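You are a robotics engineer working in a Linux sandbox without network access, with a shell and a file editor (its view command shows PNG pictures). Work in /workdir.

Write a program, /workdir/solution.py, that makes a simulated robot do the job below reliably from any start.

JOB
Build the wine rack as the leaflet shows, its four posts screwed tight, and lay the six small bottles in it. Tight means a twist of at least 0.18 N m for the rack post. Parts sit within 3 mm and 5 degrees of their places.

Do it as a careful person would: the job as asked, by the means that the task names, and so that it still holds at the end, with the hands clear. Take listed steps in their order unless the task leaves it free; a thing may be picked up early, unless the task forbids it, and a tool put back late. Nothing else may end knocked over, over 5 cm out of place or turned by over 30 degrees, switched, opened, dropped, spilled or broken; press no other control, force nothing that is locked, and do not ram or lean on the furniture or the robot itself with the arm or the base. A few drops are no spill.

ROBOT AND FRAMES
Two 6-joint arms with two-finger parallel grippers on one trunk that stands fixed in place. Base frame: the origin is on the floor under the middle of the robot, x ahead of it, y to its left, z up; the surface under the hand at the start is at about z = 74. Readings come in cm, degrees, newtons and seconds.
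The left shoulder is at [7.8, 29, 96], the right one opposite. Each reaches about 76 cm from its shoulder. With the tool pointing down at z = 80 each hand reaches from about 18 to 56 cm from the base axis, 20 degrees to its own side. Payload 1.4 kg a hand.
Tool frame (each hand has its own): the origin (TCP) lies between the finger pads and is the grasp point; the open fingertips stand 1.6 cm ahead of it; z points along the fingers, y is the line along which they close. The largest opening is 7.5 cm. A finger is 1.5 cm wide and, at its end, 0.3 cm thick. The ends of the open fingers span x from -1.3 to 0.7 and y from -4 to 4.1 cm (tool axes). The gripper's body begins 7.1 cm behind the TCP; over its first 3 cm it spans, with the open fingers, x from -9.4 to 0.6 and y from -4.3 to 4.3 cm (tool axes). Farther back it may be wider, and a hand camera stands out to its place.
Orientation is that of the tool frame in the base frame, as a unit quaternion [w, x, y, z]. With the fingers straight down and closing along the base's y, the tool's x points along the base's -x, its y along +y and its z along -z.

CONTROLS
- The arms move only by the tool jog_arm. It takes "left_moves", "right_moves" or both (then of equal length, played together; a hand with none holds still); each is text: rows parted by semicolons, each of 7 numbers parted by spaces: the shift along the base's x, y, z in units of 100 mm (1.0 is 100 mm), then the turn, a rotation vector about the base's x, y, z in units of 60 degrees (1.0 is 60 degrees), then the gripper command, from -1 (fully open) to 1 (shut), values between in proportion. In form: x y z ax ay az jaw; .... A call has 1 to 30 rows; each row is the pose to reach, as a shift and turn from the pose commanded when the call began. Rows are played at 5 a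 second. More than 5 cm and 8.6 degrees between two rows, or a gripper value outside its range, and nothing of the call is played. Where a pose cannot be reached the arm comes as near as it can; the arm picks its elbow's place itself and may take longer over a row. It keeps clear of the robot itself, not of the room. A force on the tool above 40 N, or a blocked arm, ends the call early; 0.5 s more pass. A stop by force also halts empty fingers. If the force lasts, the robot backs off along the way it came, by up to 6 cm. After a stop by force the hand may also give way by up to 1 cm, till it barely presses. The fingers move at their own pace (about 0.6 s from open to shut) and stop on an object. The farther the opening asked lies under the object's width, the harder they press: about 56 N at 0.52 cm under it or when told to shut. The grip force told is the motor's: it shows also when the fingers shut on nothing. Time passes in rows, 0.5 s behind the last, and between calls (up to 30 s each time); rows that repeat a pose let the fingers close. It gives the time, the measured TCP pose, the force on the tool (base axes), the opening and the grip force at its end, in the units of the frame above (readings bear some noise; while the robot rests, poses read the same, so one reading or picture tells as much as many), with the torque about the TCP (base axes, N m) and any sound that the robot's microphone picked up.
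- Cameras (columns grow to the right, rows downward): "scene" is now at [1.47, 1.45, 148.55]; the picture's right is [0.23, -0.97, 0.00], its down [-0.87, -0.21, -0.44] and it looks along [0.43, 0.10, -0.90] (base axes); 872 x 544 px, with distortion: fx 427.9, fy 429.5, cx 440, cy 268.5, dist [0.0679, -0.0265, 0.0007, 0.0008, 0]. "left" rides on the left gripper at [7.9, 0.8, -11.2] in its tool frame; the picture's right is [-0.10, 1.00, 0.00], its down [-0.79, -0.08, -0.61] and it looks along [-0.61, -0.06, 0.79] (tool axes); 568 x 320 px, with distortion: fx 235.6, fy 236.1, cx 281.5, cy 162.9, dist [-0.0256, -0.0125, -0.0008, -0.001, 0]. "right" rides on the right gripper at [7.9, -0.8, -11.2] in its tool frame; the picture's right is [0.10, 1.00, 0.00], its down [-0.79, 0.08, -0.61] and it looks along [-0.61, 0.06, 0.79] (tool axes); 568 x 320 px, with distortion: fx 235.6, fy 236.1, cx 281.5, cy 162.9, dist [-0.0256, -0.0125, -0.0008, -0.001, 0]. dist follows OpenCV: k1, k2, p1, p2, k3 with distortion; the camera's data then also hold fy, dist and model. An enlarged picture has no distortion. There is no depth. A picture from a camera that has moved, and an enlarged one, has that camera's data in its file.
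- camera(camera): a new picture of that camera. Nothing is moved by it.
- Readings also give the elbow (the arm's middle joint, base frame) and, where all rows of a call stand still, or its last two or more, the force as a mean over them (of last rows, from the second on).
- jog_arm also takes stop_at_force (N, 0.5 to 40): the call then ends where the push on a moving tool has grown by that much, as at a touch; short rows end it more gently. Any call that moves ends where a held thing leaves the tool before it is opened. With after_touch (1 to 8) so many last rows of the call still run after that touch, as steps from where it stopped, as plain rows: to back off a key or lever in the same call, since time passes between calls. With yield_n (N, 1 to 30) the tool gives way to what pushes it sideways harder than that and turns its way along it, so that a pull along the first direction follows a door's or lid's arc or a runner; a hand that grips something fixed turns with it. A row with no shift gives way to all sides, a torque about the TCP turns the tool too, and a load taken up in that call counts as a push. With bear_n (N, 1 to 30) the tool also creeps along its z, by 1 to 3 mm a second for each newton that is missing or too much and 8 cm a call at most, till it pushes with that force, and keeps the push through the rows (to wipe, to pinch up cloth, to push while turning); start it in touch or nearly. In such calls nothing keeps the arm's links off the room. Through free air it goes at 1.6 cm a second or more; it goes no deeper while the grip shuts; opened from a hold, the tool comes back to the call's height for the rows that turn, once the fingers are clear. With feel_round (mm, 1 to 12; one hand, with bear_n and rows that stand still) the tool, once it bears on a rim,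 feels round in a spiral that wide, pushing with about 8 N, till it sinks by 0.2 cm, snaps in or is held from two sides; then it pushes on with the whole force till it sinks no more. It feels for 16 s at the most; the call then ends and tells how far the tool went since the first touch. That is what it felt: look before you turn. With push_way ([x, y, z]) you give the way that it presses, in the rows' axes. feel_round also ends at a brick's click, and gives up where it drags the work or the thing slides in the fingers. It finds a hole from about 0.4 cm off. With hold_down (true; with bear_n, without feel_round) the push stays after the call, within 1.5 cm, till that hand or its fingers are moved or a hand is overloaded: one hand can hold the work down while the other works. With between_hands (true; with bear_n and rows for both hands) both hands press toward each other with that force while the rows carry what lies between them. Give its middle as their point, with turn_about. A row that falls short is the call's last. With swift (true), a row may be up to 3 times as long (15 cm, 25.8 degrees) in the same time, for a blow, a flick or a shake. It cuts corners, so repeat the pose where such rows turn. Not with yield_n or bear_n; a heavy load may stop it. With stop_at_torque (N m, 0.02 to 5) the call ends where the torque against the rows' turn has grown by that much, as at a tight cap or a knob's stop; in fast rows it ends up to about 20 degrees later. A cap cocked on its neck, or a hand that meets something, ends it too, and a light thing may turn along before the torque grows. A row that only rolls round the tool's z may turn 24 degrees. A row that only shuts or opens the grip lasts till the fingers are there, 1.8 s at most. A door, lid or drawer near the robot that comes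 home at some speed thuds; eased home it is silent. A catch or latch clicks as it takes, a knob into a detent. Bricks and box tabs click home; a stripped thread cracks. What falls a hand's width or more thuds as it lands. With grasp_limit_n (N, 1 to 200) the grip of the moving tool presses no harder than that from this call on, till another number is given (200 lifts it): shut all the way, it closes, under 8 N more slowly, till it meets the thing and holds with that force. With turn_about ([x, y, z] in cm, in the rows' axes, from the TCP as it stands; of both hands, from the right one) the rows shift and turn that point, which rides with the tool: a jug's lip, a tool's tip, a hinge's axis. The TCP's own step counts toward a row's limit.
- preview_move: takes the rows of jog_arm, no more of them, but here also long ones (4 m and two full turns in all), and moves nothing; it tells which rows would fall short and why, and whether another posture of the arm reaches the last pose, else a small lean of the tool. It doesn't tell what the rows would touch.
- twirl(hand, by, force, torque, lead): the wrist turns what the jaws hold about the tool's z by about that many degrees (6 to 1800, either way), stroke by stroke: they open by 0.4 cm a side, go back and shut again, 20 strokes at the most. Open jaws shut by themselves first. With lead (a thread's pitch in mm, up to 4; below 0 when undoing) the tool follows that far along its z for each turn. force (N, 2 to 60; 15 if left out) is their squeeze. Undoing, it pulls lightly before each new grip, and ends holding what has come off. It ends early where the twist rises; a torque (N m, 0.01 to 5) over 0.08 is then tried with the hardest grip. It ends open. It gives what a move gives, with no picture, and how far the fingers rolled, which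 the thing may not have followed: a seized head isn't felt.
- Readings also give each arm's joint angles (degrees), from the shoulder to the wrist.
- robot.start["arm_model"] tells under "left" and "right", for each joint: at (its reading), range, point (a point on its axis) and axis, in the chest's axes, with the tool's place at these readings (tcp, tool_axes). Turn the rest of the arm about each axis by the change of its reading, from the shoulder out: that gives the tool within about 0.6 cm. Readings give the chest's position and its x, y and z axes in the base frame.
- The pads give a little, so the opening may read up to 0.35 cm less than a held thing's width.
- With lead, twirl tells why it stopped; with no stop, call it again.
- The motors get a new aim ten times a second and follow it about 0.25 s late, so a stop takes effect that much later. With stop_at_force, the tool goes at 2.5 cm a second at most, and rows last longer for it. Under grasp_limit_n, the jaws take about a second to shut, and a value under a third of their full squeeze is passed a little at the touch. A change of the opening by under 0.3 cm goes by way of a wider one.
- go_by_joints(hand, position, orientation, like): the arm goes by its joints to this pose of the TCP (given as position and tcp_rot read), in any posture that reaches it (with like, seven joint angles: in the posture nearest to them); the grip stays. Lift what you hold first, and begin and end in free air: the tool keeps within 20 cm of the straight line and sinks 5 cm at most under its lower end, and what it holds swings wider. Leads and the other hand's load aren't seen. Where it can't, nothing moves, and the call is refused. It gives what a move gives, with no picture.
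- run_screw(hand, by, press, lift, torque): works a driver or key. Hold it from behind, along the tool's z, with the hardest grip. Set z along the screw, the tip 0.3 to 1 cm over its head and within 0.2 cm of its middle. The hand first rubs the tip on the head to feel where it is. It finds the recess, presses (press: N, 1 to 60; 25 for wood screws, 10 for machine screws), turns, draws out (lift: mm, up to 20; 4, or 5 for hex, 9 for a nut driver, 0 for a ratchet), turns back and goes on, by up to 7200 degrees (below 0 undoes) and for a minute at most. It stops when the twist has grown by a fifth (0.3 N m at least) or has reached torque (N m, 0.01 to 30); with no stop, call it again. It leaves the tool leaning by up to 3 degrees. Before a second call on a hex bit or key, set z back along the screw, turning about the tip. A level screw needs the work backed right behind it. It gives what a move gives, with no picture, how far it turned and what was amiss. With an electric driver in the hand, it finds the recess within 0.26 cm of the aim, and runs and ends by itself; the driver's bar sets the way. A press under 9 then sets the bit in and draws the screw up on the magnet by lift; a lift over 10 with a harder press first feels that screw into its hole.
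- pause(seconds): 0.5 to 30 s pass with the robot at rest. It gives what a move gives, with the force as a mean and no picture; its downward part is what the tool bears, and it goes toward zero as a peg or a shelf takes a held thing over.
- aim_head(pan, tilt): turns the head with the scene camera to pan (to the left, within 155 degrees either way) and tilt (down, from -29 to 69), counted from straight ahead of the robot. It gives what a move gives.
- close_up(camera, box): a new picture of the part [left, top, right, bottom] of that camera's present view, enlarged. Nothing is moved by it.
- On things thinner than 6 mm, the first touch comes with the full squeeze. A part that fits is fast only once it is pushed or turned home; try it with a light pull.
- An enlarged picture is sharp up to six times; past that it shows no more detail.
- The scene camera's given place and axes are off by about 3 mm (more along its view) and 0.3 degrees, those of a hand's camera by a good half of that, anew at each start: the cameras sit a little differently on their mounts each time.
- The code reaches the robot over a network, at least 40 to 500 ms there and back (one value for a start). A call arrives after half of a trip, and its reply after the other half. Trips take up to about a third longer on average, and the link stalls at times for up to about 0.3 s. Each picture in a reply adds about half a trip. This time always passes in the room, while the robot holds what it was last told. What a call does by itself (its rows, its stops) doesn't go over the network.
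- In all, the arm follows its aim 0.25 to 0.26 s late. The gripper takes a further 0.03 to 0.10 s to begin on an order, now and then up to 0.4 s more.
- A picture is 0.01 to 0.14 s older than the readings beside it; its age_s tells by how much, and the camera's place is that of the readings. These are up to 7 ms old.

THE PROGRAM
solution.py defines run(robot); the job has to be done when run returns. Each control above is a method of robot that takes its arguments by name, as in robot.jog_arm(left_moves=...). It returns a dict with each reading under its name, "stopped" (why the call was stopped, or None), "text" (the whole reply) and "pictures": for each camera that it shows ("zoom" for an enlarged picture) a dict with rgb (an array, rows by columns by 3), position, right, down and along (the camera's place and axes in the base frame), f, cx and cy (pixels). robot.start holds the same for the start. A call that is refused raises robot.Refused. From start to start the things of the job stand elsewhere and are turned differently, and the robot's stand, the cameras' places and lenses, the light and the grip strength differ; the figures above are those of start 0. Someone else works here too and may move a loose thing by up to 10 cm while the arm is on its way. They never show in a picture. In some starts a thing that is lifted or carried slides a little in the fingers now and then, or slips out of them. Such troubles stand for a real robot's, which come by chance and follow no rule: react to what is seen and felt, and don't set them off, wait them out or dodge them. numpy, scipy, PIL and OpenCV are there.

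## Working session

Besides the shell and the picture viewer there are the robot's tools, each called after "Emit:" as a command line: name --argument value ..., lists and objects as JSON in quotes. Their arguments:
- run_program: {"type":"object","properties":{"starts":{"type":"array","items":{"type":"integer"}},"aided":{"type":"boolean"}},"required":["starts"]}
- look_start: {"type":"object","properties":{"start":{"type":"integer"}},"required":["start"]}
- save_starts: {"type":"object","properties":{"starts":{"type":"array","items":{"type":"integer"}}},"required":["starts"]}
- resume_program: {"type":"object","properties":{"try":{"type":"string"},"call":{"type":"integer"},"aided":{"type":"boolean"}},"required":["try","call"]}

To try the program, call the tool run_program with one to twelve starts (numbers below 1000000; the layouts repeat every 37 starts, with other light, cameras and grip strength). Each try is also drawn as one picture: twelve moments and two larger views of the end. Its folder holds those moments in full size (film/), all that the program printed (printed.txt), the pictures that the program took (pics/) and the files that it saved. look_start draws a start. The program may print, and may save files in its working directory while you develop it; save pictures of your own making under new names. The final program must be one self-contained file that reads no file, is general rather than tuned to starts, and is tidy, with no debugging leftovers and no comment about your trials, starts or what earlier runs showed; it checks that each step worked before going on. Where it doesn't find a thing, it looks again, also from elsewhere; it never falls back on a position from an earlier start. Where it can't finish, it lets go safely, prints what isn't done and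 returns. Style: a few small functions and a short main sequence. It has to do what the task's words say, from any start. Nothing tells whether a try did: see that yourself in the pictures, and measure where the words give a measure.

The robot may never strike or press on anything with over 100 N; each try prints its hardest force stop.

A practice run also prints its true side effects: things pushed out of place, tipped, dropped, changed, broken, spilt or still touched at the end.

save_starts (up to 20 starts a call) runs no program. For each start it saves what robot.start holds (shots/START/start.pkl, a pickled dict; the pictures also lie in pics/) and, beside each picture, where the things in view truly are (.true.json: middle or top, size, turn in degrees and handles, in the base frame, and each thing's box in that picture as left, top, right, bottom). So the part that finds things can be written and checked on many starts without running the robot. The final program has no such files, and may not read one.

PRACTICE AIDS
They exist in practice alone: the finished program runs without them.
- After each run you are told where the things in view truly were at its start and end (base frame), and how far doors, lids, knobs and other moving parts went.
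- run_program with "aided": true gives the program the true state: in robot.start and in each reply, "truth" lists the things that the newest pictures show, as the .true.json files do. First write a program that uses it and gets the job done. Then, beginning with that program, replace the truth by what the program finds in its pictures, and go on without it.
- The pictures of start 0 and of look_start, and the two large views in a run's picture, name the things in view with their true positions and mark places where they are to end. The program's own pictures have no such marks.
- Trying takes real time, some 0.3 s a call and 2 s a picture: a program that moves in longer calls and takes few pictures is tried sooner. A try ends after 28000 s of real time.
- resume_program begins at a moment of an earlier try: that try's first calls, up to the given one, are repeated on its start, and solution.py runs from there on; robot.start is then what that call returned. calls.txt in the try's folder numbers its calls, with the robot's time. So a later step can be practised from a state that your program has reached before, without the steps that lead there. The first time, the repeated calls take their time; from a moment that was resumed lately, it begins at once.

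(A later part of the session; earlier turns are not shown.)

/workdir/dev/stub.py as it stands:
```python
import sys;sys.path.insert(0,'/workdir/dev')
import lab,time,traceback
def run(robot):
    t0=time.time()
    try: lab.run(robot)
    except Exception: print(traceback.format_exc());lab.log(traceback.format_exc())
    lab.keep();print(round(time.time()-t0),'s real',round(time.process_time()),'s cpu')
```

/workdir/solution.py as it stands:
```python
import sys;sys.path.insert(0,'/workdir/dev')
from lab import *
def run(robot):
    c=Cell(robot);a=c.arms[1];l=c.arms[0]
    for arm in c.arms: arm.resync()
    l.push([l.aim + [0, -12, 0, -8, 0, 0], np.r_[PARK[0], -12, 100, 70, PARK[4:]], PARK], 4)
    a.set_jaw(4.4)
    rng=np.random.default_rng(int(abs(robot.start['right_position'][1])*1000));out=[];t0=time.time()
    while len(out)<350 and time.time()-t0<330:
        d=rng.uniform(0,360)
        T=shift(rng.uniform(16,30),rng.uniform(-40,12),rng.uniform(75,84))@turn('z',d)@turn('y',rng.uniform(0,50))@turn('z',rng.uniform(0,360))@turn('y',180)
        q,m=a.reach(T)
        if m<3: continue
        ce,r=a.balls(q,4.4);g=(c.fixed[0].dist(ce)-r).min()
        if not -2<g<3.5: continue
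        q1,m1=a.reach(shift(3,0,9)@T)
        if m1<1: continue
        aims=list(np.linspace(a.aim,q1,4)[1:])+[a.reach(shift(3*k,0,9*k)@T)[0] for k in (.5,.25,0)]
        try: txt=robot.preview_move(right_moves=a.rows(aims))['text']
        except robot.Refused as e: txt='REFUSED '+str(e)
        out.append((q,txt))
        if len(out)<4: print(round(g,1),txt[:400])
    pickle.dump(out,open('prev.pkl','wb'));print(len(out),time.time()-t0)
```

```bash
cd /workdir; ls; wc -l src/*; cat dev/build.sh
```

```text
dev
pics
runs
shots
solution.py
src
start0
  129 src/a_geometry.py
  210 src/b_shapes.py
  215 src/c_vision.py
  161 src/d_find.py
  262 src/e_arm.py
  255 src/f_cell.py
  199 src/g_plan.py
  332 src/h_handle.py
   87 src/i_base.py
  112 src/j_job.py
 1962 total
#!/bin/bash
# build.sh final -> self-contained solution.py ; build.sh dev -> logging stub
cd /workdir
if [ "$1" = dev ]; then cp dev/stub.py solution.py; else cat src/[a-z]_*.py > solution.py; fi
wc -l solution.py
```

```bash
cd /workdir; cat src/a_*.py src/b_*.py
```

```text
"""Builds the wine rack and lays the six bottles in it. Lengths are in cm, angles in degrees."""
import contextlib
import copy
import functools
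import itertools
from typing import NamedTuple

import cv2
import numpy as np
from scipy import ndimage
from scipy.spatial.transform import Rotation

inv, norm = np.linalg.inv, np.linalg.norm
RNG = np.random.default_rng(0)
TABLE, TABLE_HALF, TRUNK_TOP, TRUNK_FRONT = 74.0, 60.5, 86.2, 16.5
UP = np.array([0.0, 0.0, 1.0])
TWIST_UNITS = np.array([1, 1, 1, *np.radians([1, 1, 1])])


class Trouble(Exception):
    """A step did not work as planned."""


# ---------------------------------------------------------------- poses (4 x 4, or stacks of them)

def unit(v):
    return v / np.maximum(norm(v, axis=-1, keepdims=True), 1e-12)


def shift(x=0.0, y=0.0, z=0.0):
    p = np.stack(np.broadcast_arrays(x, y, z), -1)
    T = np.tile(np.eye(4), p.shape[:-1] + (1, 1))
    T[..., :3, 3] = p
    return T


def turn(axis, degrees):
    a = np.radians(degrees)
    i, j = {'x': (1, 2), 'y': (2, 0), 'z': (0, 1)}[axis]
    T = np.tile(np.eye(4), np.shape(a) + (1, 1))
    T[..., i, i] = T[..., j, j] = np.cos(a)
    T[..., j, i], T[..., i, j] = np.sin(a), -np.sin(a)
    return T


def apply(T, P):
    """Any array of points under one pose, or a list of points under each of many poses."""
    if T.ndim == 2:
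        return (P.reshape(-1, 3) @ T[:3, :3].T + T[:3, 3]).reshape(P.shape)
    return np.swapaxes((T[..., :3, :].reshape(-1, 4) @ np.c_[P, np.ones(len(P))].T).reshape(*T.shape[:-2], 3, len(P)), -1, -2)


def twist(x, centre):
    """The motion that shifts centre by x[:3] and turns about it by the rotation vector x[3:] (radians)."""
    T = shift(*(centre + x[..., :3]).T)
    T[..., :3, :3] = Rotation.from_rotvec(x[..., 3:]).as_matrix()
    return T @ shift(*-centre)


def between(A, B):
    """The twist about A's origin that takes pose A to pose B."""
    R = B[..., :3, :3] @ np.swapaxes(A[..., :3, :3], -1, -2)
    return np.concatenate([B[..., :3, 3] - A[..., :3, 3], Rotation.from_matrix(R).as_rotvec()], -1)


def apart(A, B):
    d = between(A, B)
    return norm(d[..., :3], axis=-1), np.degrees(norm(d[..., 3:], axis=-1))


def straight(A, B, step=1.0, angle=3.0):
    """Poses from A (left out) to B."""
    cm, deg = apart(A, B)
    n = int(max(cm / step, deg / angle)) + 1
    return twist(np.outer(np.arange(1, n + 1) / n, between(A, B)), A[:3, 3]) @ A


def heading(v):
    return np.degrees(np.arctan2(v[..., 1], v[..., 0]))


def spread(cm, deg):
    """Covariance of a twist from its standard deviations."""
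    return np.diag((np.r_[np.broadcast_to(cm, 3), np.broadcast_to(deg, 3)] * TWIST_UNITS) ** 2)


# ---------------------------------------------------------------- the arms' kinematics

SIDE = {'left': 1, 'right': -1}
# The elbow could straighten farther, but a stretched arm sways and sags.
LOWEST = np.array([-148, -88, 37, -88, 2, -118.0])
HIGHEST = np.array([173, 118, 175, 88, 178, 118.0])
UPPER_ARM, FOREARM, WRIST, TOOL = 26.4, (24.5, 0, 6), 7.4, np.array([4.4, 0, 16.63])


def links(side, q):
    """Frames of shoulder, elbow, forearm's end, wrist and tool."""
    q = np.moveaxis(q, -1, 0)
    shoulder = shift(6, 30 * side, 96) @ turn('z', -side * q[0]) @ shift(2) @ turn('y', q[1])
    elbow = shoulder @ shift(z=UPPER_ARM) @ turn('y', q[2] - 90)
    knuckle = elbow @ shift(*FOREARM) @ turn('y', q[3])
    wrist = knuckle @ shift(WRIST)
    tool = wrist @ turn('z', side * (q[4] - 90)) @ turn('x', -side * q[5]) @ turn('y', 90) @ shift(*TOOL)
    return shoulder, elbow, knuckle, wrist, tool


def forward(side, q):
    return links(side, q)[-1]


def inverse(side, T):
    """Joint angles for tool poses; toward a pose that is too far the arm is stretched."""
    w = T[..., :3, 3] - T[..., :3, :3] @ TOOL - [6, 30 * side, 96]
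    M = turn('z', -heading(w)) @ T @ turn('y', -90)
    pitch = np.arctan2(-M[..., 2, 0], M[..., 0, 0])
    r = np.hypot(w[..., 0], w[..., 1]) - WRIST * np.cos(pitch) - 2
    z = w[..., 2] + WRIST * np.sin(pitch)
    d, fore = np.hypot(r, z), norm(FOREARM)
    bend = np.arccos(np.clip((d * d - UPPER_ARM ** 2 - fore ** 2) / (2 * UPPER_ARM * fore), -1, 1))
    q2 = np.arctan2(r, z) - np.arctan2(fore * np.sin(bend), UPPER_ARM + fore * np.cos(bend))
    q3 = bend + np.arctan2(FOREARM[2], FOREARM[0])
    return np.degrees(np.stack([-side * np.radians(heading(w)), q2, q3, pitch - q2 - q3 + np.pi / 2,
                                side * np.arcsin(np.clip(M[..., 1, 0], -1, 1)) + np.pi / 2,
                                side * np.arctan2(M[..., 1, 2], M[..., 1, 1])], -1))


def jacobian(side, q):
    """Twist of the tool for one degree of each joint."""
    return between(forward(side, q), forward(side, q + 0.01 * np.eye(6))).T * 100


# ---------------------------------------------------------------- shapes: distance, edges and balls that fill them

def along(corners, step):
    """Points and their directions along a polyline."""
    points, ways = [], []
    corners = np.array(corners, float)
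    for a, b in zip(corners[:-1], corners[1:]):
        n = max(1, round(norm(b - a) / step))
        points += [a + (b - a) * (k + 0.5) / n for k in range(n)]
        ways += [unit(b - a)] * n
    return np.array(points), np.array(ways)


def ring(centre, radius, n):
    a = (np.arange(n) + 0.5) * 2 * np.pi / n
    return np.c_[np.cos(a), np.sin(a), 0 * a] * radius + centre, np.c_[-np.sin(a), np.cos(a), 0 * a]


def joined(lines):
    return tuple(map(np.vstack, zip(*lines)))


class Section:
    """Signed distance from a plane outline."""
    CELL, PAD = 0.04, 9

    def __init__(self, outline):
        outline = np.array(outline, float)
        self.low = outline.min(0) - self.PAD
        inside = np.zeros(((outline.max(0) + self.PAD - self.low) / self.CELL).astype(int)[::-1], np.uint8)
        cv2.fillPoly(inside, [np.round((outline - self.low) / self.CELL).astype(np.int32)], 1)
        self.table = (ndimage.distance_transform_edt(1 - inside) - ndimage.distance_transform_edt(inside) + 0.5).astype(np.float32) * self.CELL

    def __call__(self, a, b):
        i = np.clip(((b - self.low[1]) / self.CELL + 0.5).astype(int), 0, self.table.shape[0] - 1)
        j = np.clip(((a - self.low[0]) / self.CELL + 0.5).astype(int), 0, self.table.shape[1] - 1)
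        return self.table[i, j]


class Bar:
    """A bar along x with a hole at each end; top is the outline of its upper side for x >= 0."""

    def __init__(self, top, width, hole):
        top = [(-x, z) for x, z in top[::-1] if x > 0] + list(top)
        outline = np.array([(top[0][0], 0)] + top + [(top[-1][0], 0)], float)
        self.half, self.section = width / 2, Section(outline)
        lines = [along([(x, y, z) for x, z in [*outline, outline[0]]], 0.5) for y in (-self.half, self.half)]
        for a, b, c in zip(np.roll(outline, 1, 0), outline, np.roll(outline, -1, 0)):
            if unit(b - a) @ unit(c - b) < 0.8:
                lines.append(along([(b[0], -self.half, b[1]), (b[0], self.half, b[1])], 0.35))
        self.lines = joined(lines + [ring((x, 0, z), 0.465, 16) for x in (-hole, hole) for z in (top[0][1], 0)])

    def dist(self, P):
        a, b = self.section(P[..., 0], P[..., 2]), np.abs(P[..., 1]) - self.half
        return np.where((a > 0) & (b > 0), np.hypot(a, b), np.maximum(a, b))

    def edges(self, eye):
        return self.lines


class Lathe:
    """A turned shape about z; side and rims are (radius, height)."""

    def __init__(self, side, rims, step, at=(0, 0, 0)):
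        self.at, self.section = np.array(at, float), Section([(-r, z) for r, z in side[::-1]] + side)
        points, ways = along(side, step)
        self.side = np.c_[points, ways][ways[:, 1] > 0.3]
        self.rims = joined([ring((0, 0, z), r, max(10, int(6.3 * r / step))) for r, z in rims])

    def dist(self, P):
        P = P - self.at
        return self.section(np.hypot(P[..., 0], P[..., 1]), P[..., 2])

    def edges(self, eye):
        eye = eye - self.at
        r, z, dr, dz = self.side.T
        c = (r + dr / dz * (eye[2] - z)) / (np.hypot(*eye[:2]) + 1e-9)
        seen = np.abs(c) < 0.97
        r, z, dr, dz = np.tile(self.side[seen].T, 2)
        a = np.arctan2(eye[1], eye[0]) + np.r_[np.arccos(c[seen]), -np.arccos(c[seen])]
        outline = np.c_[r * np.cos(a), r * np.sin(a), z], np.c_[dr * np.cos(a), dr * np.sin(a), dz]
        P, D = joined([outline, self.rims])
        return P + self.at, D


class Slab:
    """A box with rounded edges that stands on z = 0."""

    def __init__(self, size, radius):
        self.half, self.radius, self.mid = np.array(size) / 2 - radius, radius, UP * size[2] / 2
        x, y, z = self.half
        self.lines = joined([along([(x, y, h), (-x, y, h), (-x, -y, h), (x, -y, h), (x, y, h)], 0.7) for h in (-z, z)])
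        self.out = np.sign(self.lines[0]) * np.isclose(np.abs(self.lines[0]), self.half)

    def dist(self, P):
        d = np.abs(P - self.mid) - self.half
        return norm(np.maximum(d, 0), axis=-1) + np.minimum(d.max(-1), 0) - self.radius

    def edges(self, eye):
        P, D = self.lines[0] + self.mid, self.lines[1]
        n = unit(np.cross(D, eye - P))
        n *= np.sign((n * self.out).sum(1))[:, None]
        seen = (n * self.out >= 0).all(1)
        return (P + self.radius * n)[seen], D[seen]


class Kind:
    """What all things of one sort share.

    balls: rows of x, y, z and radius that fill it. paint: for each colour, points that show it.
    rests: the poses in which it may be found on a level surface. count: how many there are."""

    def __init__(self, name, size, shapes, balls=(), paint=None, rests=(np.eye(4),), count=1):
        self.name, self.size, self.shapes, self.balls = name, np.array(size, float), shapes, np.array(balls, float)
        self.paint, self.rests, self.count = paint, rests, count
        self.round = isinstance(shapes[0], Lathe)
        self.middle = UP * size[2] / 2
        self.ends = grid(0, 0, (0, 0.8 * size[2])) if self.round else grid((1.5 - size[0] / 2, size[0] / 2 - 1.5), 0, 0)
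        self.symmetries = turn('z', np.arange(0, 360, 15 if self.round else 180))


def grid(*axes):
    return np.array(list(itertools.product(*map(np.atleast_1d, axes))), float)


def toppled(axis, width, height):
    return shift(z=width / 2) @ turn(axis, -90) @ shift(z=-height / 2)


def rail_kind(name, colour, height, notch):
    radius = np.hypot(notch, 4 - height)
    a = np.linspace(-1, 1, 9) * np.arcsin(notch / radius)
    arc = np.c_[radius * np.sin(a), 4 - radius * np.cos(a)]
    top = [*arc[4:], *(arc + [7.5, 0]), (11.5, height), (11.5, TAB), (15, TAB)]
    balls = np.r_[grid(np.linspace(-14.2, 14.2, 21), 0, 0.9, 1.1), grid(np.linspace(-10.6, 10.6, 15), 0, height - 1, 1.2)]
    return Kind(name, (30, 2, height), [Bar(top, 2, 13.5)], balls, {colour: grid(np.linspace(-12, 12, 9), 0, 1)},
                (np.eye(4), toppled('x', 2, height)), 2)


SLAB, TAB, POST_BODY, STUD_TOP, BOTTLE_AXIS, BOTTLE_SHIFT = 1.5, 1.6, 7.0, 4.2, 4.0, 9.52
STUDS = grid((-13.5, 13.5), (-5.5, 5.5), 0)
STUD_SHAPE = [(0.38, SLAB), (0.38, 2.7), (0.4, 2.7), (0.4, 3.9), (0.28, STUD_TOP)], [(0.28, STUD_TOP)], 0.3
STUD = Kind('stud', (0.8, 0.8, STUD_TOP), [Lathe(*STUD_SHAPE)], grid(0, 0, 3, 0.4))
BASE = Kind('base', (31, 15.6, STUD_TOP), [Slab((31, 15.6, SLAB), 0.2), *(Lathe(*STUD_SHAPE, at) for at in STUDS)],
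            grid(np.linspace(-14.5, 14.5, 17), np.linspace(-6.8, 6.8, 9), 0.75, 1), {'slate': grid((-12, -4, 4, 12), (-5, 0, 5), SLAB)})
BOTTLE_RAIL, NECK_RAIL = rail_kind('bottle rail', 'oak', 2.8, 2.31), rail_kind('neck rail', 'walnut', 3.7, 1.32)
TIE = Kind('cross tie', (14, 2.4, 1.2), [Bar([(7, 1.2)], 2.4, 5.5)], grid(np.linspace(-6.4, 6.4, 11), (-0.6, 0.6), 0.6, 0.7),
           {'walnut': grid((-4, -2, 0, 2, 4), 0, 0.7), 'wood': grid((-6, 0, 6), (-2.3, 2.3), 0.6)}, (np.eye(4), toppled('x', 2.4, 1.2)), 2)
POST = Kind('post', (2.6, 2.6, 10.1), [Lathe([(1.285, 0), (1.285, POST_BODY), (0.39, POST_BODY), (0.39, 9.6), (0.2, 10.1)],
                                             [(1.285, 0), (1.285, POST_BODY), (0.2, 10.1)], 0.4)],
            np.r_[grid(0, 0, np.linspace(1.1, 6, 5), 1.35), grid(0, 0, (7.8, 8.7, 9.6), 0.5)],
            {'steel': grid(0, 0, (9, 9.3, 9.6)), 'oak': grid(0, 0, (1, 2.5, 4, 5.5))}, (np.eye(4), toppled('y', 2.6, 10.1)), 4)
BOTTLE = Kind('bottle', (5, 5, 18.5), [Lathe([(2.5, 0), (2.5, 10.6), (2.3, 11.5), (1.7, 12.3), (1.22, 13), (1.22, 18.5)],
                                             [(2.5, 0.15), (1.22, 13), (1.22, 18.5)], 0.6)],
              [*grid(0, 0, np.linspace(2.4, 10, 6), 2.55), *grid(0, 0, np.linspace(13, 17.5, 4), 1.3),
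               *np.c_[ring(UP * 0.9, 1.6, 8)[0], np.full(8, 0.9)]],
              {'glass': grid(0, 0, (1, 3, 5, 7, 9, 10.5)), 'red': grid(0, 0, (15, 16, 17, 18))}, (np.eye(4), toppled('y', 5, 18.5)), 6)
BOARD = Kind('board', (34, 26, 0.8), [Slab((34, 26, 0.8), 0.15)], paint={'birch': grid((-12, -4, 4, 12), (-10, -3, 3, 10), 0.8)}, count=2)
LEAFLET = Kind('leaflet', (29.7, 42, 0.4), [Slab((29.7, 42, 0.4), 0.05)], grid(np.linspace(-12.5, 12.5, 8), np.linspace(-18, 18, 11), 0, 2.8),
               {'paper': grid((-13.4, -9.4, -4.4), (-19, -12, 0, 19), 0.4), 'oak': grid(-16.1, (-19, -8, 8, 19), 0.4)},
               [turn('y', -a) @ shift(14.85) for a in (62, 69)])
LOOSE = (BOTTLE, NECK_RAIL, BOTTLE_RAIL, TIE, POST)


class Thing:
    def __init__(self, kind, T):
        self.kind, self.T = kind, T

    @property
    def middle(self):
        return apply(self.T, self.kind.middle)

    @property
    def balls(self):
        return apply(self.T, self.kind.balls[:, :3]), self.kind.balls[:, 3]

    def dist(self, P, horizon=8.0):
        """Signed distance of points from the thing, at most horizon."""
        P = apply(inv(self.T), P)
        box = np.abs(P - self.kind.middle) - self.kind.size / 2
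        near = np.maximum(np.maximum(box[..., 0], box[..., 1]), box[..., 2]) < horizon
        d = np.full(near.shape, horizon)
        if near.any():
            d[near] = np.minimum(np.min([shape.dist(P[near]) for shape in self.kind.shapes], 0), horizon)
        return d

    def hides(self, P, eye, depth):
        """Which points it hides: their way to the eye passes through it, at least so deep."""
        P, eye = (apply(inv(self.T), points) for points in (P, eye))
        ways, far = unit(eye - P) + 1e-9, norm(eye - P, axis=1)
        walls = (self.kind.middle + np.multiply.outer([[-0.5], [0.5]], self.kind.size) - P) / ways
        enter, leave = walls.min(0).max(1).clip(0.25), np.minimum(walls.max(0).min(1), far)
        hidden = enter < leave
        if hidden.any():
            steps = enter[hidden, None] * (leave / enter)[hidden, None] ** np.linspace(0, 1, 20)
            rays = P[hidden, None] + ways[hidden, None] * steps[..., None]
            hidden[hidden] = np.min([shape.dist(rays) for shape in self.kind.shapes], (0, 2)) < -depth
        return hidden

    def edges(self, eye, others=()):
        """Points and directions of the edges that show from eye, in the thing's own frame."""
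        P, D = joined([shape.edges(apply(inv(self.T), eye)) for shape in self.kind.shapes])
        W = apply(self.T, P)
        seen = ~self.hides(W, eye, 0.045)
        for other in others:
            if other is not self:
                seen[seen] = ~other.hides(W[seen], eye, 0.02)
        return P[seen], D[seen]
```

```bash
cd /workdir; cat src/c_*.py src/d_*.py
```

```text
# ---------------------------------------------------------------- pictures, and fitting the things' edges to them

DIRECTIONS = 12
# Bounds of brightness, redness and yellowness (logarithms), counted from the table's wood.
COLOURS = {'slate': [((-0.8, -0.2, -0.6), (0.35, 0.0, -0.22))],
           'walnut': [((-1.5, 0.02, -0.4), (0.25, 0.26, 0.12))],
           'oak': [((-1.1, -0.08, -0.07), (0.7, 0.07, 0.45))],
           'birch': [((0.05, -0.12, -0.25), (0.9, 0.0, 0.12))],
           'wood': [((-1.1, -0.12, -0.25), (0.9, 0.07, 0.45))],
           'red': [((-1.8, 0.22, -0.8), (0.4, 1.5, 0.1))],
           'steel': [((-1.2, -0.2, -0.6), (1.0, 0.0, -0.05))],
           'paper': [((0.0, -0.2, -0.5), (1.2, 0.0, -0.14))],
           'glass': [((-4, -1, -1), (-0.45, 0.02, 0.5)), ((-4, -1, -1), (1.2, 0.04, -0.12))]}


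class Picture:
    """An undistorted picture. T is its camera's pose; hidden marks the pixels that show the robot."""

    def __init__(self, rgb, T, f, centre):
        self.rgb, self.T, self.f, self.centre = rgb, T, f, np.array(centre, float)
        self.size = np.array(rgb.shape[1::-1])
        self.lab = cv2.GaussianBlur(cv2.cvtColor(rgb.astype(np.float32) / 255, cv2.COLOR_RGB2Lab), (0, 0), 0.8)
        self.hidden = np.pad(np.zeros(self.size[::-1] - 8, np.uint8), 4, constant_values=1)
        self.masks = {}

    @property
    def eye(self):
        return self.T[:3, 3]

    def pixels(self, P, T=np.eye(4)):
        C = apply(inv(self.T) @ T, P)
        return C[..., :2] / np.maximum(C[..., 2:], 0.05) * self.f + self.centre

    def places(self, u, z):
        """Where the rays of these pixels reach the height z."""
        rays = np.c_[(u - self.centre) / self.f, np.ones(len(u))] @ self.T[:3, :3].T
        return self.eye + rays * (z - self.eye[2]) / np.minimum(rays[:, 2:], -0.01)

    def cells(self, u):
        column, row = (np.clip(u[..., k] + 0.5, 0, self.size[k] - 1).astype(int) for k in (0, 1))
        return row * self.size[0] + column

    def shows(self, u):
        return self.hidden.take(self.cells(u)) == 0

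    def hide_balls(self, centres, radii):
        depth = apply(inv(self.T), centres)[:, 2]
        ahead = depth > radii + 1
        for u, r in zip(self.pixels(centres[ahead]), self.f * radii[ahead] / depth[ahead]):
            cv2.circle(self.hidden, tuple(u.astype(int)), int(r) + 1, 1, -1)

    def hide(self, P):
        hull = cv2.convexHull(np.clip(self.pixels(P), -9999, 9999).astype(np.int32))
        cv2.fillConvexPoly(self.hidden, hull, 1)
        cv2.polylines(self.hidden, [hull], True, 1, 6)

    def hide_trunk(self):
        if self.eye[2] > TRUNK_TOP + 7:
            a, b, c = np.array([TRUNK_TOP - self.eye[2], 0, self.eye[0] - TRUNK_FRONT - 0.5]) @ self.T[:3, :3]
            rows, columns = np.ogrid[:self.size[1], :self.size[0]]
            self.hidden[a * (columns - self.centre[0]) + b * (rows - self.centre[1]) + c * self.f > 0] = 1

    def project(self, T, P, D):
        """Those edge points of a thing at T that show: places, pixels and the edges' normals in the picture."""
        P, D = apply(T, P), D @ T[:3, :3].T
        u = self.pixels(P)
        ok = self.shows(u)
        way = unit(self.pixels(P[ok] + 0.01 * D[ok]) - u[ok])
        return P[ok], u[ok], way[:, ::-1] * [-1, 1]

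    def pull(self, P, n):
        """How many pixels each point moves along its normal for a cm in x, y and z."""
        C = apply(inv(self.T), P)
        return np.c_[n, -(n * C[:, :2]).sum(1) / C[:, 2]] * self.f / C[:, 2:] @ self.T[:3, :3].T

    def sample(self, u):
        u = u.astype(np.float32)
        return cv2.remap(self.lab, u[..., 0], u[..., 1], cv2.INTER_LINEAR, borderMode=cv2.BORDER_REPLICATE)

    def nearest_edge(self, u, n, reach):
        """Offset of the likeliest edge along each normal, and its weight (0: none)."""
        k = np.arange(-2 * int(2.5 * reach + 3), 2 * int(2.5 * reach + 3) + 1) / 2
        a, b, c = (self.sample(u[:, None] + n[:, None] * k[:, None] + aside * n[:, None, ::-1] * [1, -1]) for aside in (-1.2, 0, 1.2))
        mean = (a + b + c) / 3
        slope = norm(mean[:, 4:] - mean[:, :-4], axis=2) / 2 - 0.2 * norm(c - a, axis=2)[:, 2:-2]
        k, before, peak, after = k[3:-3], slope[:, :-2], slope[:, 1:-1], slope[:, 2:]
        merit = np.where((peak > before) & (peak >= after) & (peak > 0.8), np.minimum(peak, 5) * np.exp(-0.5 * (k / reach) ** 2), 0)
        best = np.arange(len(u)), merit.argmax(1)
        found = merit[best] > 0
        bend = np.minimum(before[best] - 2 * peak[best] + after[best], -1e-6)
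        return (k[best[1]] + 0.25 * (before[best] - after[best]) / bend) * found, np.minimum(peak[best] / 3, 1) * found

    def edge_map(self):
        """Which pixels lie on edges, and the angle of each pixel's gradient."""
        gx, gy = (cv2.Sobel(self.lab, cv2.CV_32F, *k, scale=1 / 8) for k in ((1, 0), (0, 1)))
        a, b = (gx * gx - gy * gy).sum(2), 2 * (gx * gy).sum(2)
        angle, strength = np.arctan2(b, a) / 2, 100 * np.hypot(a, b) ** 0.5
        edge = cv2.Canny((strength * np.cos(angle)).astype(np.int16), (strength * np.sin(angle)).astype(np.int16), 120, 220, L2gradient=True)
        return edge > 0, np.arctan2(cv2.blur(b, (3, 3)), cv2.blur(a, (3, 3))) / 2

    def distances(self):
        """For each direction, every pixel's distance (in quarters) from the nearest edge whose normal points that way."""
        edge, way = self.edge_map[0], self.edge_map[1] * (DIRECTIONS / np.pi)
        maps = np.empty((DIRECTIONS, *edge.shape), np.uint8)
        for k in range(DIRECTIONS):
            blank = np.ones(edge.shape, np.uint8)
            blank[edge] = np.abs((way[edge] - k + DIRECTIONS / 2) % DIRECTIONS - DIRECTIONS / 2) > 1.1
            maps[k] = 4 * np.minimum(cv2.distanceTransform(blank, cv2.DIST_L2, 3), 63)
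        return maps

    def tones(self):
        tones = np.log(cv2.blur(self.rgb, (3, 3)) + np.float32(6)) @ np.float32([[1 / 3, 1, 0], [1 / 3, -1.42, 1], [1 / 3, 0.42, -1]])
        some = tones[::5, ::5]
        return tones - np.median(some[(some[..., 2] > 0.2) & (np.abs(some[..., 1] - 0.07) < 0.1) & (some[..., 0] > 3.7)], 0)

    def match(self, u, n, width):
        """How well each row of pixels with normals n lies on the picture's edges, from 0 to 1."""
        cells, way = self.cells(u), np.round(heading(n) * (DIRECTIONS / 180)).astype(int) % DIRECTIONS
        worth = 1 / (1 + (np.arange(256) / (4 * width)) ** 2)
        return np.where(self.hidden.take(cells), 0.3, worth.take(self.distances.take(cells + way * self.hidden.size))).mean(-1)

    def painted(self, colour, u):
        """For each row of pixels, the share that has this colour; a hidden pixel counts half."""
        if colour not in self.masks:
            self.masks[colour] = np.any([cv2.inRange(self.tones, *bounds) for bounds in COLOURS[colour]], 0)
        cells = self.cells(u)
        return np.where(self.hidden.take(cells), 0.5, self.masks[colour].take(cells)).mean(-1)


def mosaic(tiles, low=(15, -88), high=(92, 88), scale=10):
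    """Pictures from one place, joined into one that looks straight down and covers this part of the table."""
    def lens(p):
        return np.array([[p.f, 0, p.centre[0]], [0, p.f, p.centre[1]], [0, 0, 1]]) @ p.T[:3, :3].T

    eye, size = tiles[0].eye, (np.subtract(high, low) * scale)[::-1].tolist()
    view = Picture(np.zeros((9, 9, 3), np.uint8), shift(*eye) @ turn('z', -90) @ turn('x', 180), scale * (eye[2] - TABLE), (high - eye[:2])[::-1] * scale)
    total, weights = np.zeros((*size[::-1], 3), np.float32), np.zeros(size[::-1], np.float32)
    for tile in tiles:
        H = lens(view) @ inv(lens(tile))
        weight = cv2.warpPerspective(cv2.distanceTransform(np.pad(np.ones(tile.size[::-1] - 4, np.uint8), 2), cv2.DIST_L2, 3), H, size)
        total += cv2.warpPerspective(tile.rgb, H, size, flags=cv2.INTER_CUBIC) * weight[..., None]
        weights += weight
    view = Picture(np.uint8(total / np.maximum(weights, 1e-3)[..., None]), view.T, view.f, view.centre)
    view.hidden[weights < 3] = 1
    view.hide_trunk()
    return view


def search(pictures, things, others, centre, cov, tries=2400):
    """The motion of the things, within cov, that best lays their edges on the pictures'."""
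    views, scale = [], np.linalg.cholesky(cov).T
    for picture in pictures * bool(things):
        P, _, n = joined([picture.project(t.T, *t.edges(picture.eye, others)) for t in things])
        some = RNG.permutation(len(P))[:180]
        if len(P) >= 10:
            views.append((picture, P[some], n[some]))
    if not views:
        return np.eye(4)
    X = np.vstack([np.zeros(6), RNG.normal(size=(tries, 6))])
    for keep, width in ((40, 10), (40, 7), (20, 5), (20, 3.5), (10, 2.5), (10, 2)):
        motions = twist(X @ scale, centre)
        match = np.average([p.match(p.pixels(P, motions), n, width) for p, P, n in views], 0, [len(P) for _, P, _ in views])
        best = X[np.argsort(0.002 * (X ** 2).sum(1) - match)[:keep]]
        more = tries // 3
        X = np.vstack([best, best[RNG.integers(keep, size=more)] + RNG.normal(size=(more, 6)) * RNG.uniform(0.2, 1, (more, 1)) * width / 35])
    return twist(best[0] @ scale, centre)


def adjust(pictures, things, others, groups, reaches=(4, 3, 2, 1.5, 1.2, 1.2)):
    """Moves groups (members, centre, cov) of cameras or things so that the things' edges meet the pictures'.

    Gives the groups' twists and their covariance."""
    prior = np.zeros((6 * len(groups),) * 2)
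    for k, (_, _, cov) in enumerate(groups):
        prior[6 * k:6 * k + 6, 6 * k:6 * k + 6] = inv(cov)
    total, firmness = np.zeros(len(prior)), prior
    for count, reach in enumerate(reaches):
        if count % 3 == 0:
            edges = [(p, t, t.edges(p.eye, others)) for p in pictures for t in things]
        rows = []
        for p, t, lines in edges:
            P, u, n = p.project(t.T, *lines)
            if len(P):
                g = p.pull(P, n)
                rows.append(np.column_stack([*p.nearest_edge(u, n, reach)] + [
                    ((t in members) - (p in members)) * np.c_[g, np.cross(P - centre, g)] for members, centre, _ in groups]))
        if not rows:
            break
        rows = np.vstack(rows)
        offset, weight, J, x = rows[:, 0], rows[:, 1], rows[:, 2:], np.zeros(len(prior))
        for width in (0.8, 0.8, 0.4, 0.4, 0.4, 0.4):
            w = weight / (1 + ((offset - J @ x) / (reach * width)) ** 2) ** 2
            firmness = J.T @ (J * w[:, None]) + prior
            x = np.linalg.solve(firmness, J.T @ (w * offset) - prior @ total)
        total += x
        for k, (members, centre, _) in enumerate(groups):
            for member in members:
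                member.T = twist(x[6 * k:6 * k + 6], centre) @ member.T
    return total, inv(firmness)


def support(pictures, things, others):
    """The share of the things' edge points that lie on edges of the pictures, and how many of them show."""
    hits = []
    for picture, thing in itertools.product(pictures, things):
        P, u, n = picture.project(thing.T, *thing.edges(picture.eye, others))
        if len(P):
            offset, weight = picture.nearest_edge(u, n, 1.5)
            hits.extend((weight > 0) & (np.abs(offset) < np.maximum(1.2, 0.05 * norm(picture.pull(P, n), axis=1))))
    return np.count_nonzero(hits) / max(1, len(hits)), len(hits)


# ---------------------------------------------------------------- finding things

def level(P, flats):
    """Height of the surface under each point: the table, a board or the base."""
    z = np.full(P.shape[:-1], TABLE)
    for flat in flats:
        over = (np.abs(apply(inv(flat.T), P)[..., :2]) < flat.kind.size[:2] / 2).all(-1)
        z[over] = TABLE + (SLAB if flat.kind is BASE else flat.kind.size[2])
    return z


def table_middle(things, otherwise):
    """The y between the two boards, which lie left and right on the table."""
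    ys = [t.middle[1] for t in things if t.kind is BOARD]
    return np.mean(ys) if len(ys) == 2 and 58 < abs(ys[0] - ys[1]) < 70 else otherwise


def facing(kind, T, eye):
    """Round things are turned about their axis so that their x points toward the eye."""
    return T @ turn('z', heading(((eye - T[..., :3, 3])[..., None, :] @ T[..., :3, :3])[..., 0, :])) if kind.round else T


def put_down(kind, rest, x, y, yaw, flats):
    """The pose that a thing takes there; one that lies across a board's edge is tilted."""
    T = shift(x, y, TABLE) @ turn('z', yaw)
    if kind not in LOOSE or kind.round and rest[2, 2] > 0.9:
        return shift(z=level(T[:3, 3], flats) - TABLE if kind in LOOSE else 0) @ T @ rest
    centres, radii = apply(rest, kind.balls[:, :3]), kind.balls[:, 3]
    lowest, weight = centres[:, 2] - radii, np.average(centres[:, 0], weights=radii ** 3)
    slopes = np.linspace(-0.15, 0.15, 31)
    lifts = (level(apply(T, centres), flats) - TABLE - lowest + lowest.min() - slopes[:, None] * centres[:, 0]).max(1)
    best = np.argmin(lifts + slopes * weight + 0.3 * np.abs(slopes))
    return T @ shift(z=lifts[best]) @ turn('y', -np.degrees(slopes[best])) @ rest


def paint_share(picture, kind, T):
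    return np.prod([0.15 + 0.85 * picture.painted(colour, picture.pixels(P, T)) for colour, P in kind.paint.items()], 0)


def seeds(picture, P, D, n):
    """Rows of x, y and yaw that lay some level edge point (P, D) of a thing on some edge of the picture."""
    edge, angle = picture.edge_map
    v, u = RNG.choice(np.argwhere(edge & (picture.hidden == 0)), n).T
    k = RNG.choice(np.flatnonzero(np.abs(D[:, 2]) < 0.2), n)
    here, there = (picture.places(np.c_[u - d * np.sin(angle[v, u]), v + d * np.cos(angle[v, u])], TABLE + 0.4 + P[k, 2:]) for d in (0, 1))
    yaw = heading(there - here) - heading(D[k]) + RNG.choice((0, 180), n)
    return np.c_[here[:, :2] - (turn('z', yaw)[:, :2, :3] @ P[k, :, None])[..., 0], yaw]


def guesses(picture, kind, rest, keep):
    """The likeliest x, y and yaw for a thing that rests in this way."""
    standing = kind.round and rest[2, 2] > 0.9
    P, D = Thing(kind, rest).edges(np.array([50.0, 0, 70]) if standing else np.array([-30.0 * (kind is LEAFLET), 0, 150]))
    scale, turning = picture.f / (picture.eye[2] - TABLE), 0 if standing else 115 / kind.size.max()

    def rate(X, count, width):
        T = facing(kind, shift(X[:, 0], X[:, 1], TABLE + 0.4) @ turn('z', X[:, 2]) @ rest, picture.eye)
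        paint, some = paint_share(picture, kind, T), RNG.permutation(len(P))[:count]
        ok = paint > 0.35
        u = picture.pixels(P[some], T[ok])
        way = picture.pixels(P[some] + 0.1 * D[some], T[ok]) - u
        paint[ok] = picture.match(u, way[..., ::-1] * [-1, 1], width * scale) * paint[ok] ** 0.5
        return paint * ok

    if standing:
        X = picture.places(RNG.uniform(0, picture.size, (40000, 2)), TABLE)
    else:
        X = seeds(picture, apply(rest, P), D @ rest[:3, :3].T, 50000)
    X = X[(X[:, 0] > 12 + kind.size[1] / 2) & (X[:, 0] < 82) & (np.abs(X[:, 1]) < 76 - kind.size[1] / 2)]
    for cells, count, width in ((200, 24, 0.6), (60, 50, 0.4), (30, 80, 0.25), (20, 110, 0.2), (keep, 150, 0.15)):
        scores = np.concatenate([rate(part, count, width) for part in np.array_split(X, 1 + len(X) // 3000)])
        X = X[np.argsort(-scores)[:20 * cells]]
        best = X[np.sort(np.unique(np.floor(X[:, :2] / 3) @ [1, 100], return_index=True)[1])[:cells]]
        X = np.repeat(best, 30, 0)
        X += RNG.normal(size=X.shape) * [width, width, width * turning] * (np.arange(len(X))[:, None] % 30) / 18
    return best


def sliding(cm, deg):
    """Covariance for a thing that may have slid on its surface."""
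    return spread([cm, cm, 0.001], [0.005, 0.005, deg])


def leeway(thing, cm):
    """Covariance for a resting thing whose place is known to about so many cm."""
    if thing.kind.round and thing.T[2, 2] > 0.9:
        return spread([cm, cm, 0.1], [0.1, 0.1, 0.01])
    return spread([cm, cm, 0.1], [0.7, 0.7, 80 * cm / thing.kind.size.max()])


def refine(picture, thing, others, cov, reaches=(4, 3, 2, 1.5, 1.2)):
    """Fits one thing to a picture. Gives the share of its edges that are found, and the share that show."""
    adjust([picture], [thing], others, [([thing], thing.middle, cov)], reaches)
    found, count = support([picture], [thing], others)
    return found, count / max(1, len(thing.edges(picture.eye)[0]))


def overlaps(thing, others):
    if thing.kind is BOARD:
        return any(t.kind is BOARD and norm(t.middle - thing.middle) < 25 for t in others)
    centres, radii = thing.balls
    return any((t.dist(centres, 3) < 0.5 * radii - 0.3).mean() > 0.08 for t in others if t.kind is not BOARD)


def gone(picture, thing, others):
    """Whether the picture shows the thing's place well, and the thing is not there."""
    if picture.f < 5 * norm(thing.middle - picture.eye):
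        return False
    trial = Thing(thing.kind, thing.T)
    found, shown = refine(picture, trial, [t for t in others if t is not thing], spread(0.3, [0.5, 0.5, 2]))
    return shown > 0.6 and found < 0.42


def find(picture, known, kinds, strict=0.84):
    """Adds to known the things of these kinds that it lacks and that show in the picture.

    The wood's grain can look like a small thing, so that has to show about the share strict of its edges, a larger one less."""
    def lower(thing):
        level_pose = thing.T @ inv(rests[thing])
        (x, y), yaw, u = level_pose[:2, 3], heading(level_pose[:3, 0]), picture.pixels(thing.middle[None])
        for _ in range(3 * (thing.kind is not LEAFLET)):
            thing.T = put_down(thing.kind, rests[thing], x, y, yaw, [t for t in known if t.kind in (BOARD, BASE) and t is not thing])
            x, y = picture.places(u, thing.middle[2])[0, :2] - thing.middle[:2] + [x, y]

    def merit(thing):
        if overlaps(thing, known) or abs(thing.middle[1] - table_middle(known, thing.middle[1])) > TABLE_HALF:
            return 0
        found, shown = refine(picture, thing, known, spread(0.4, 2 if thing.kind is LEAFLET else [0.3, 0.3, 2]))
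        allowance = {BOTTLE: 0.22, TIE: 0, POST: 0.15 * (thing.middle[2] > TABLE + 4)}.get(thing.kind, 0.14)
        if thing.kind in LOOSE and found < strict - allowance:
            return 0
        return (0.3 + (found - 0.3) * min(1, 1.3 * shown)) * paint_share(picture, thing.kind, thing.T) ** 0.5

    def cover(thing):
        if thing.kind is LEAFLET:
            picture.hide(apply(thing.T, grid((-15, 15), (-21, 21), 0)))
        elif thing.kind in LOOSE:
            picture.hide_balls(*thing.balls)

    hidden = picture.hidden.copy()
    for thing in known:
        cover(thing)
    for kind in [kind for kind in kinds for _ in range(2)]:
        lacking = kind.count - sum(t.kind is kind for t in known)
        rests = {Thing(kind, shift(x, y, TABLE + 0.4) @ turn('z', yaw) @ rest): rest
                 for rest in kind.rests * bool(lacking) for x, y, yaw in guesses(picture, kind, rest, 2 * lacking + 2)}
        for thing in rests:
            lower(thing)
        merits = {thing: merit(thing) for thing in rests}
        while lacking and merits and max(merits.values()) > (0.5 if kind in LOOSE else 0.4):
            best = max(merits, key=merits.get)
            before, merits[best] = merits[best], merit(best)
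            if merits[best] >= before - 0.03:
                del merits[best]
                lower(best)
                known.append(best)
                cover(best)
                lacking -= 1
    picture.hidden = hidden
```

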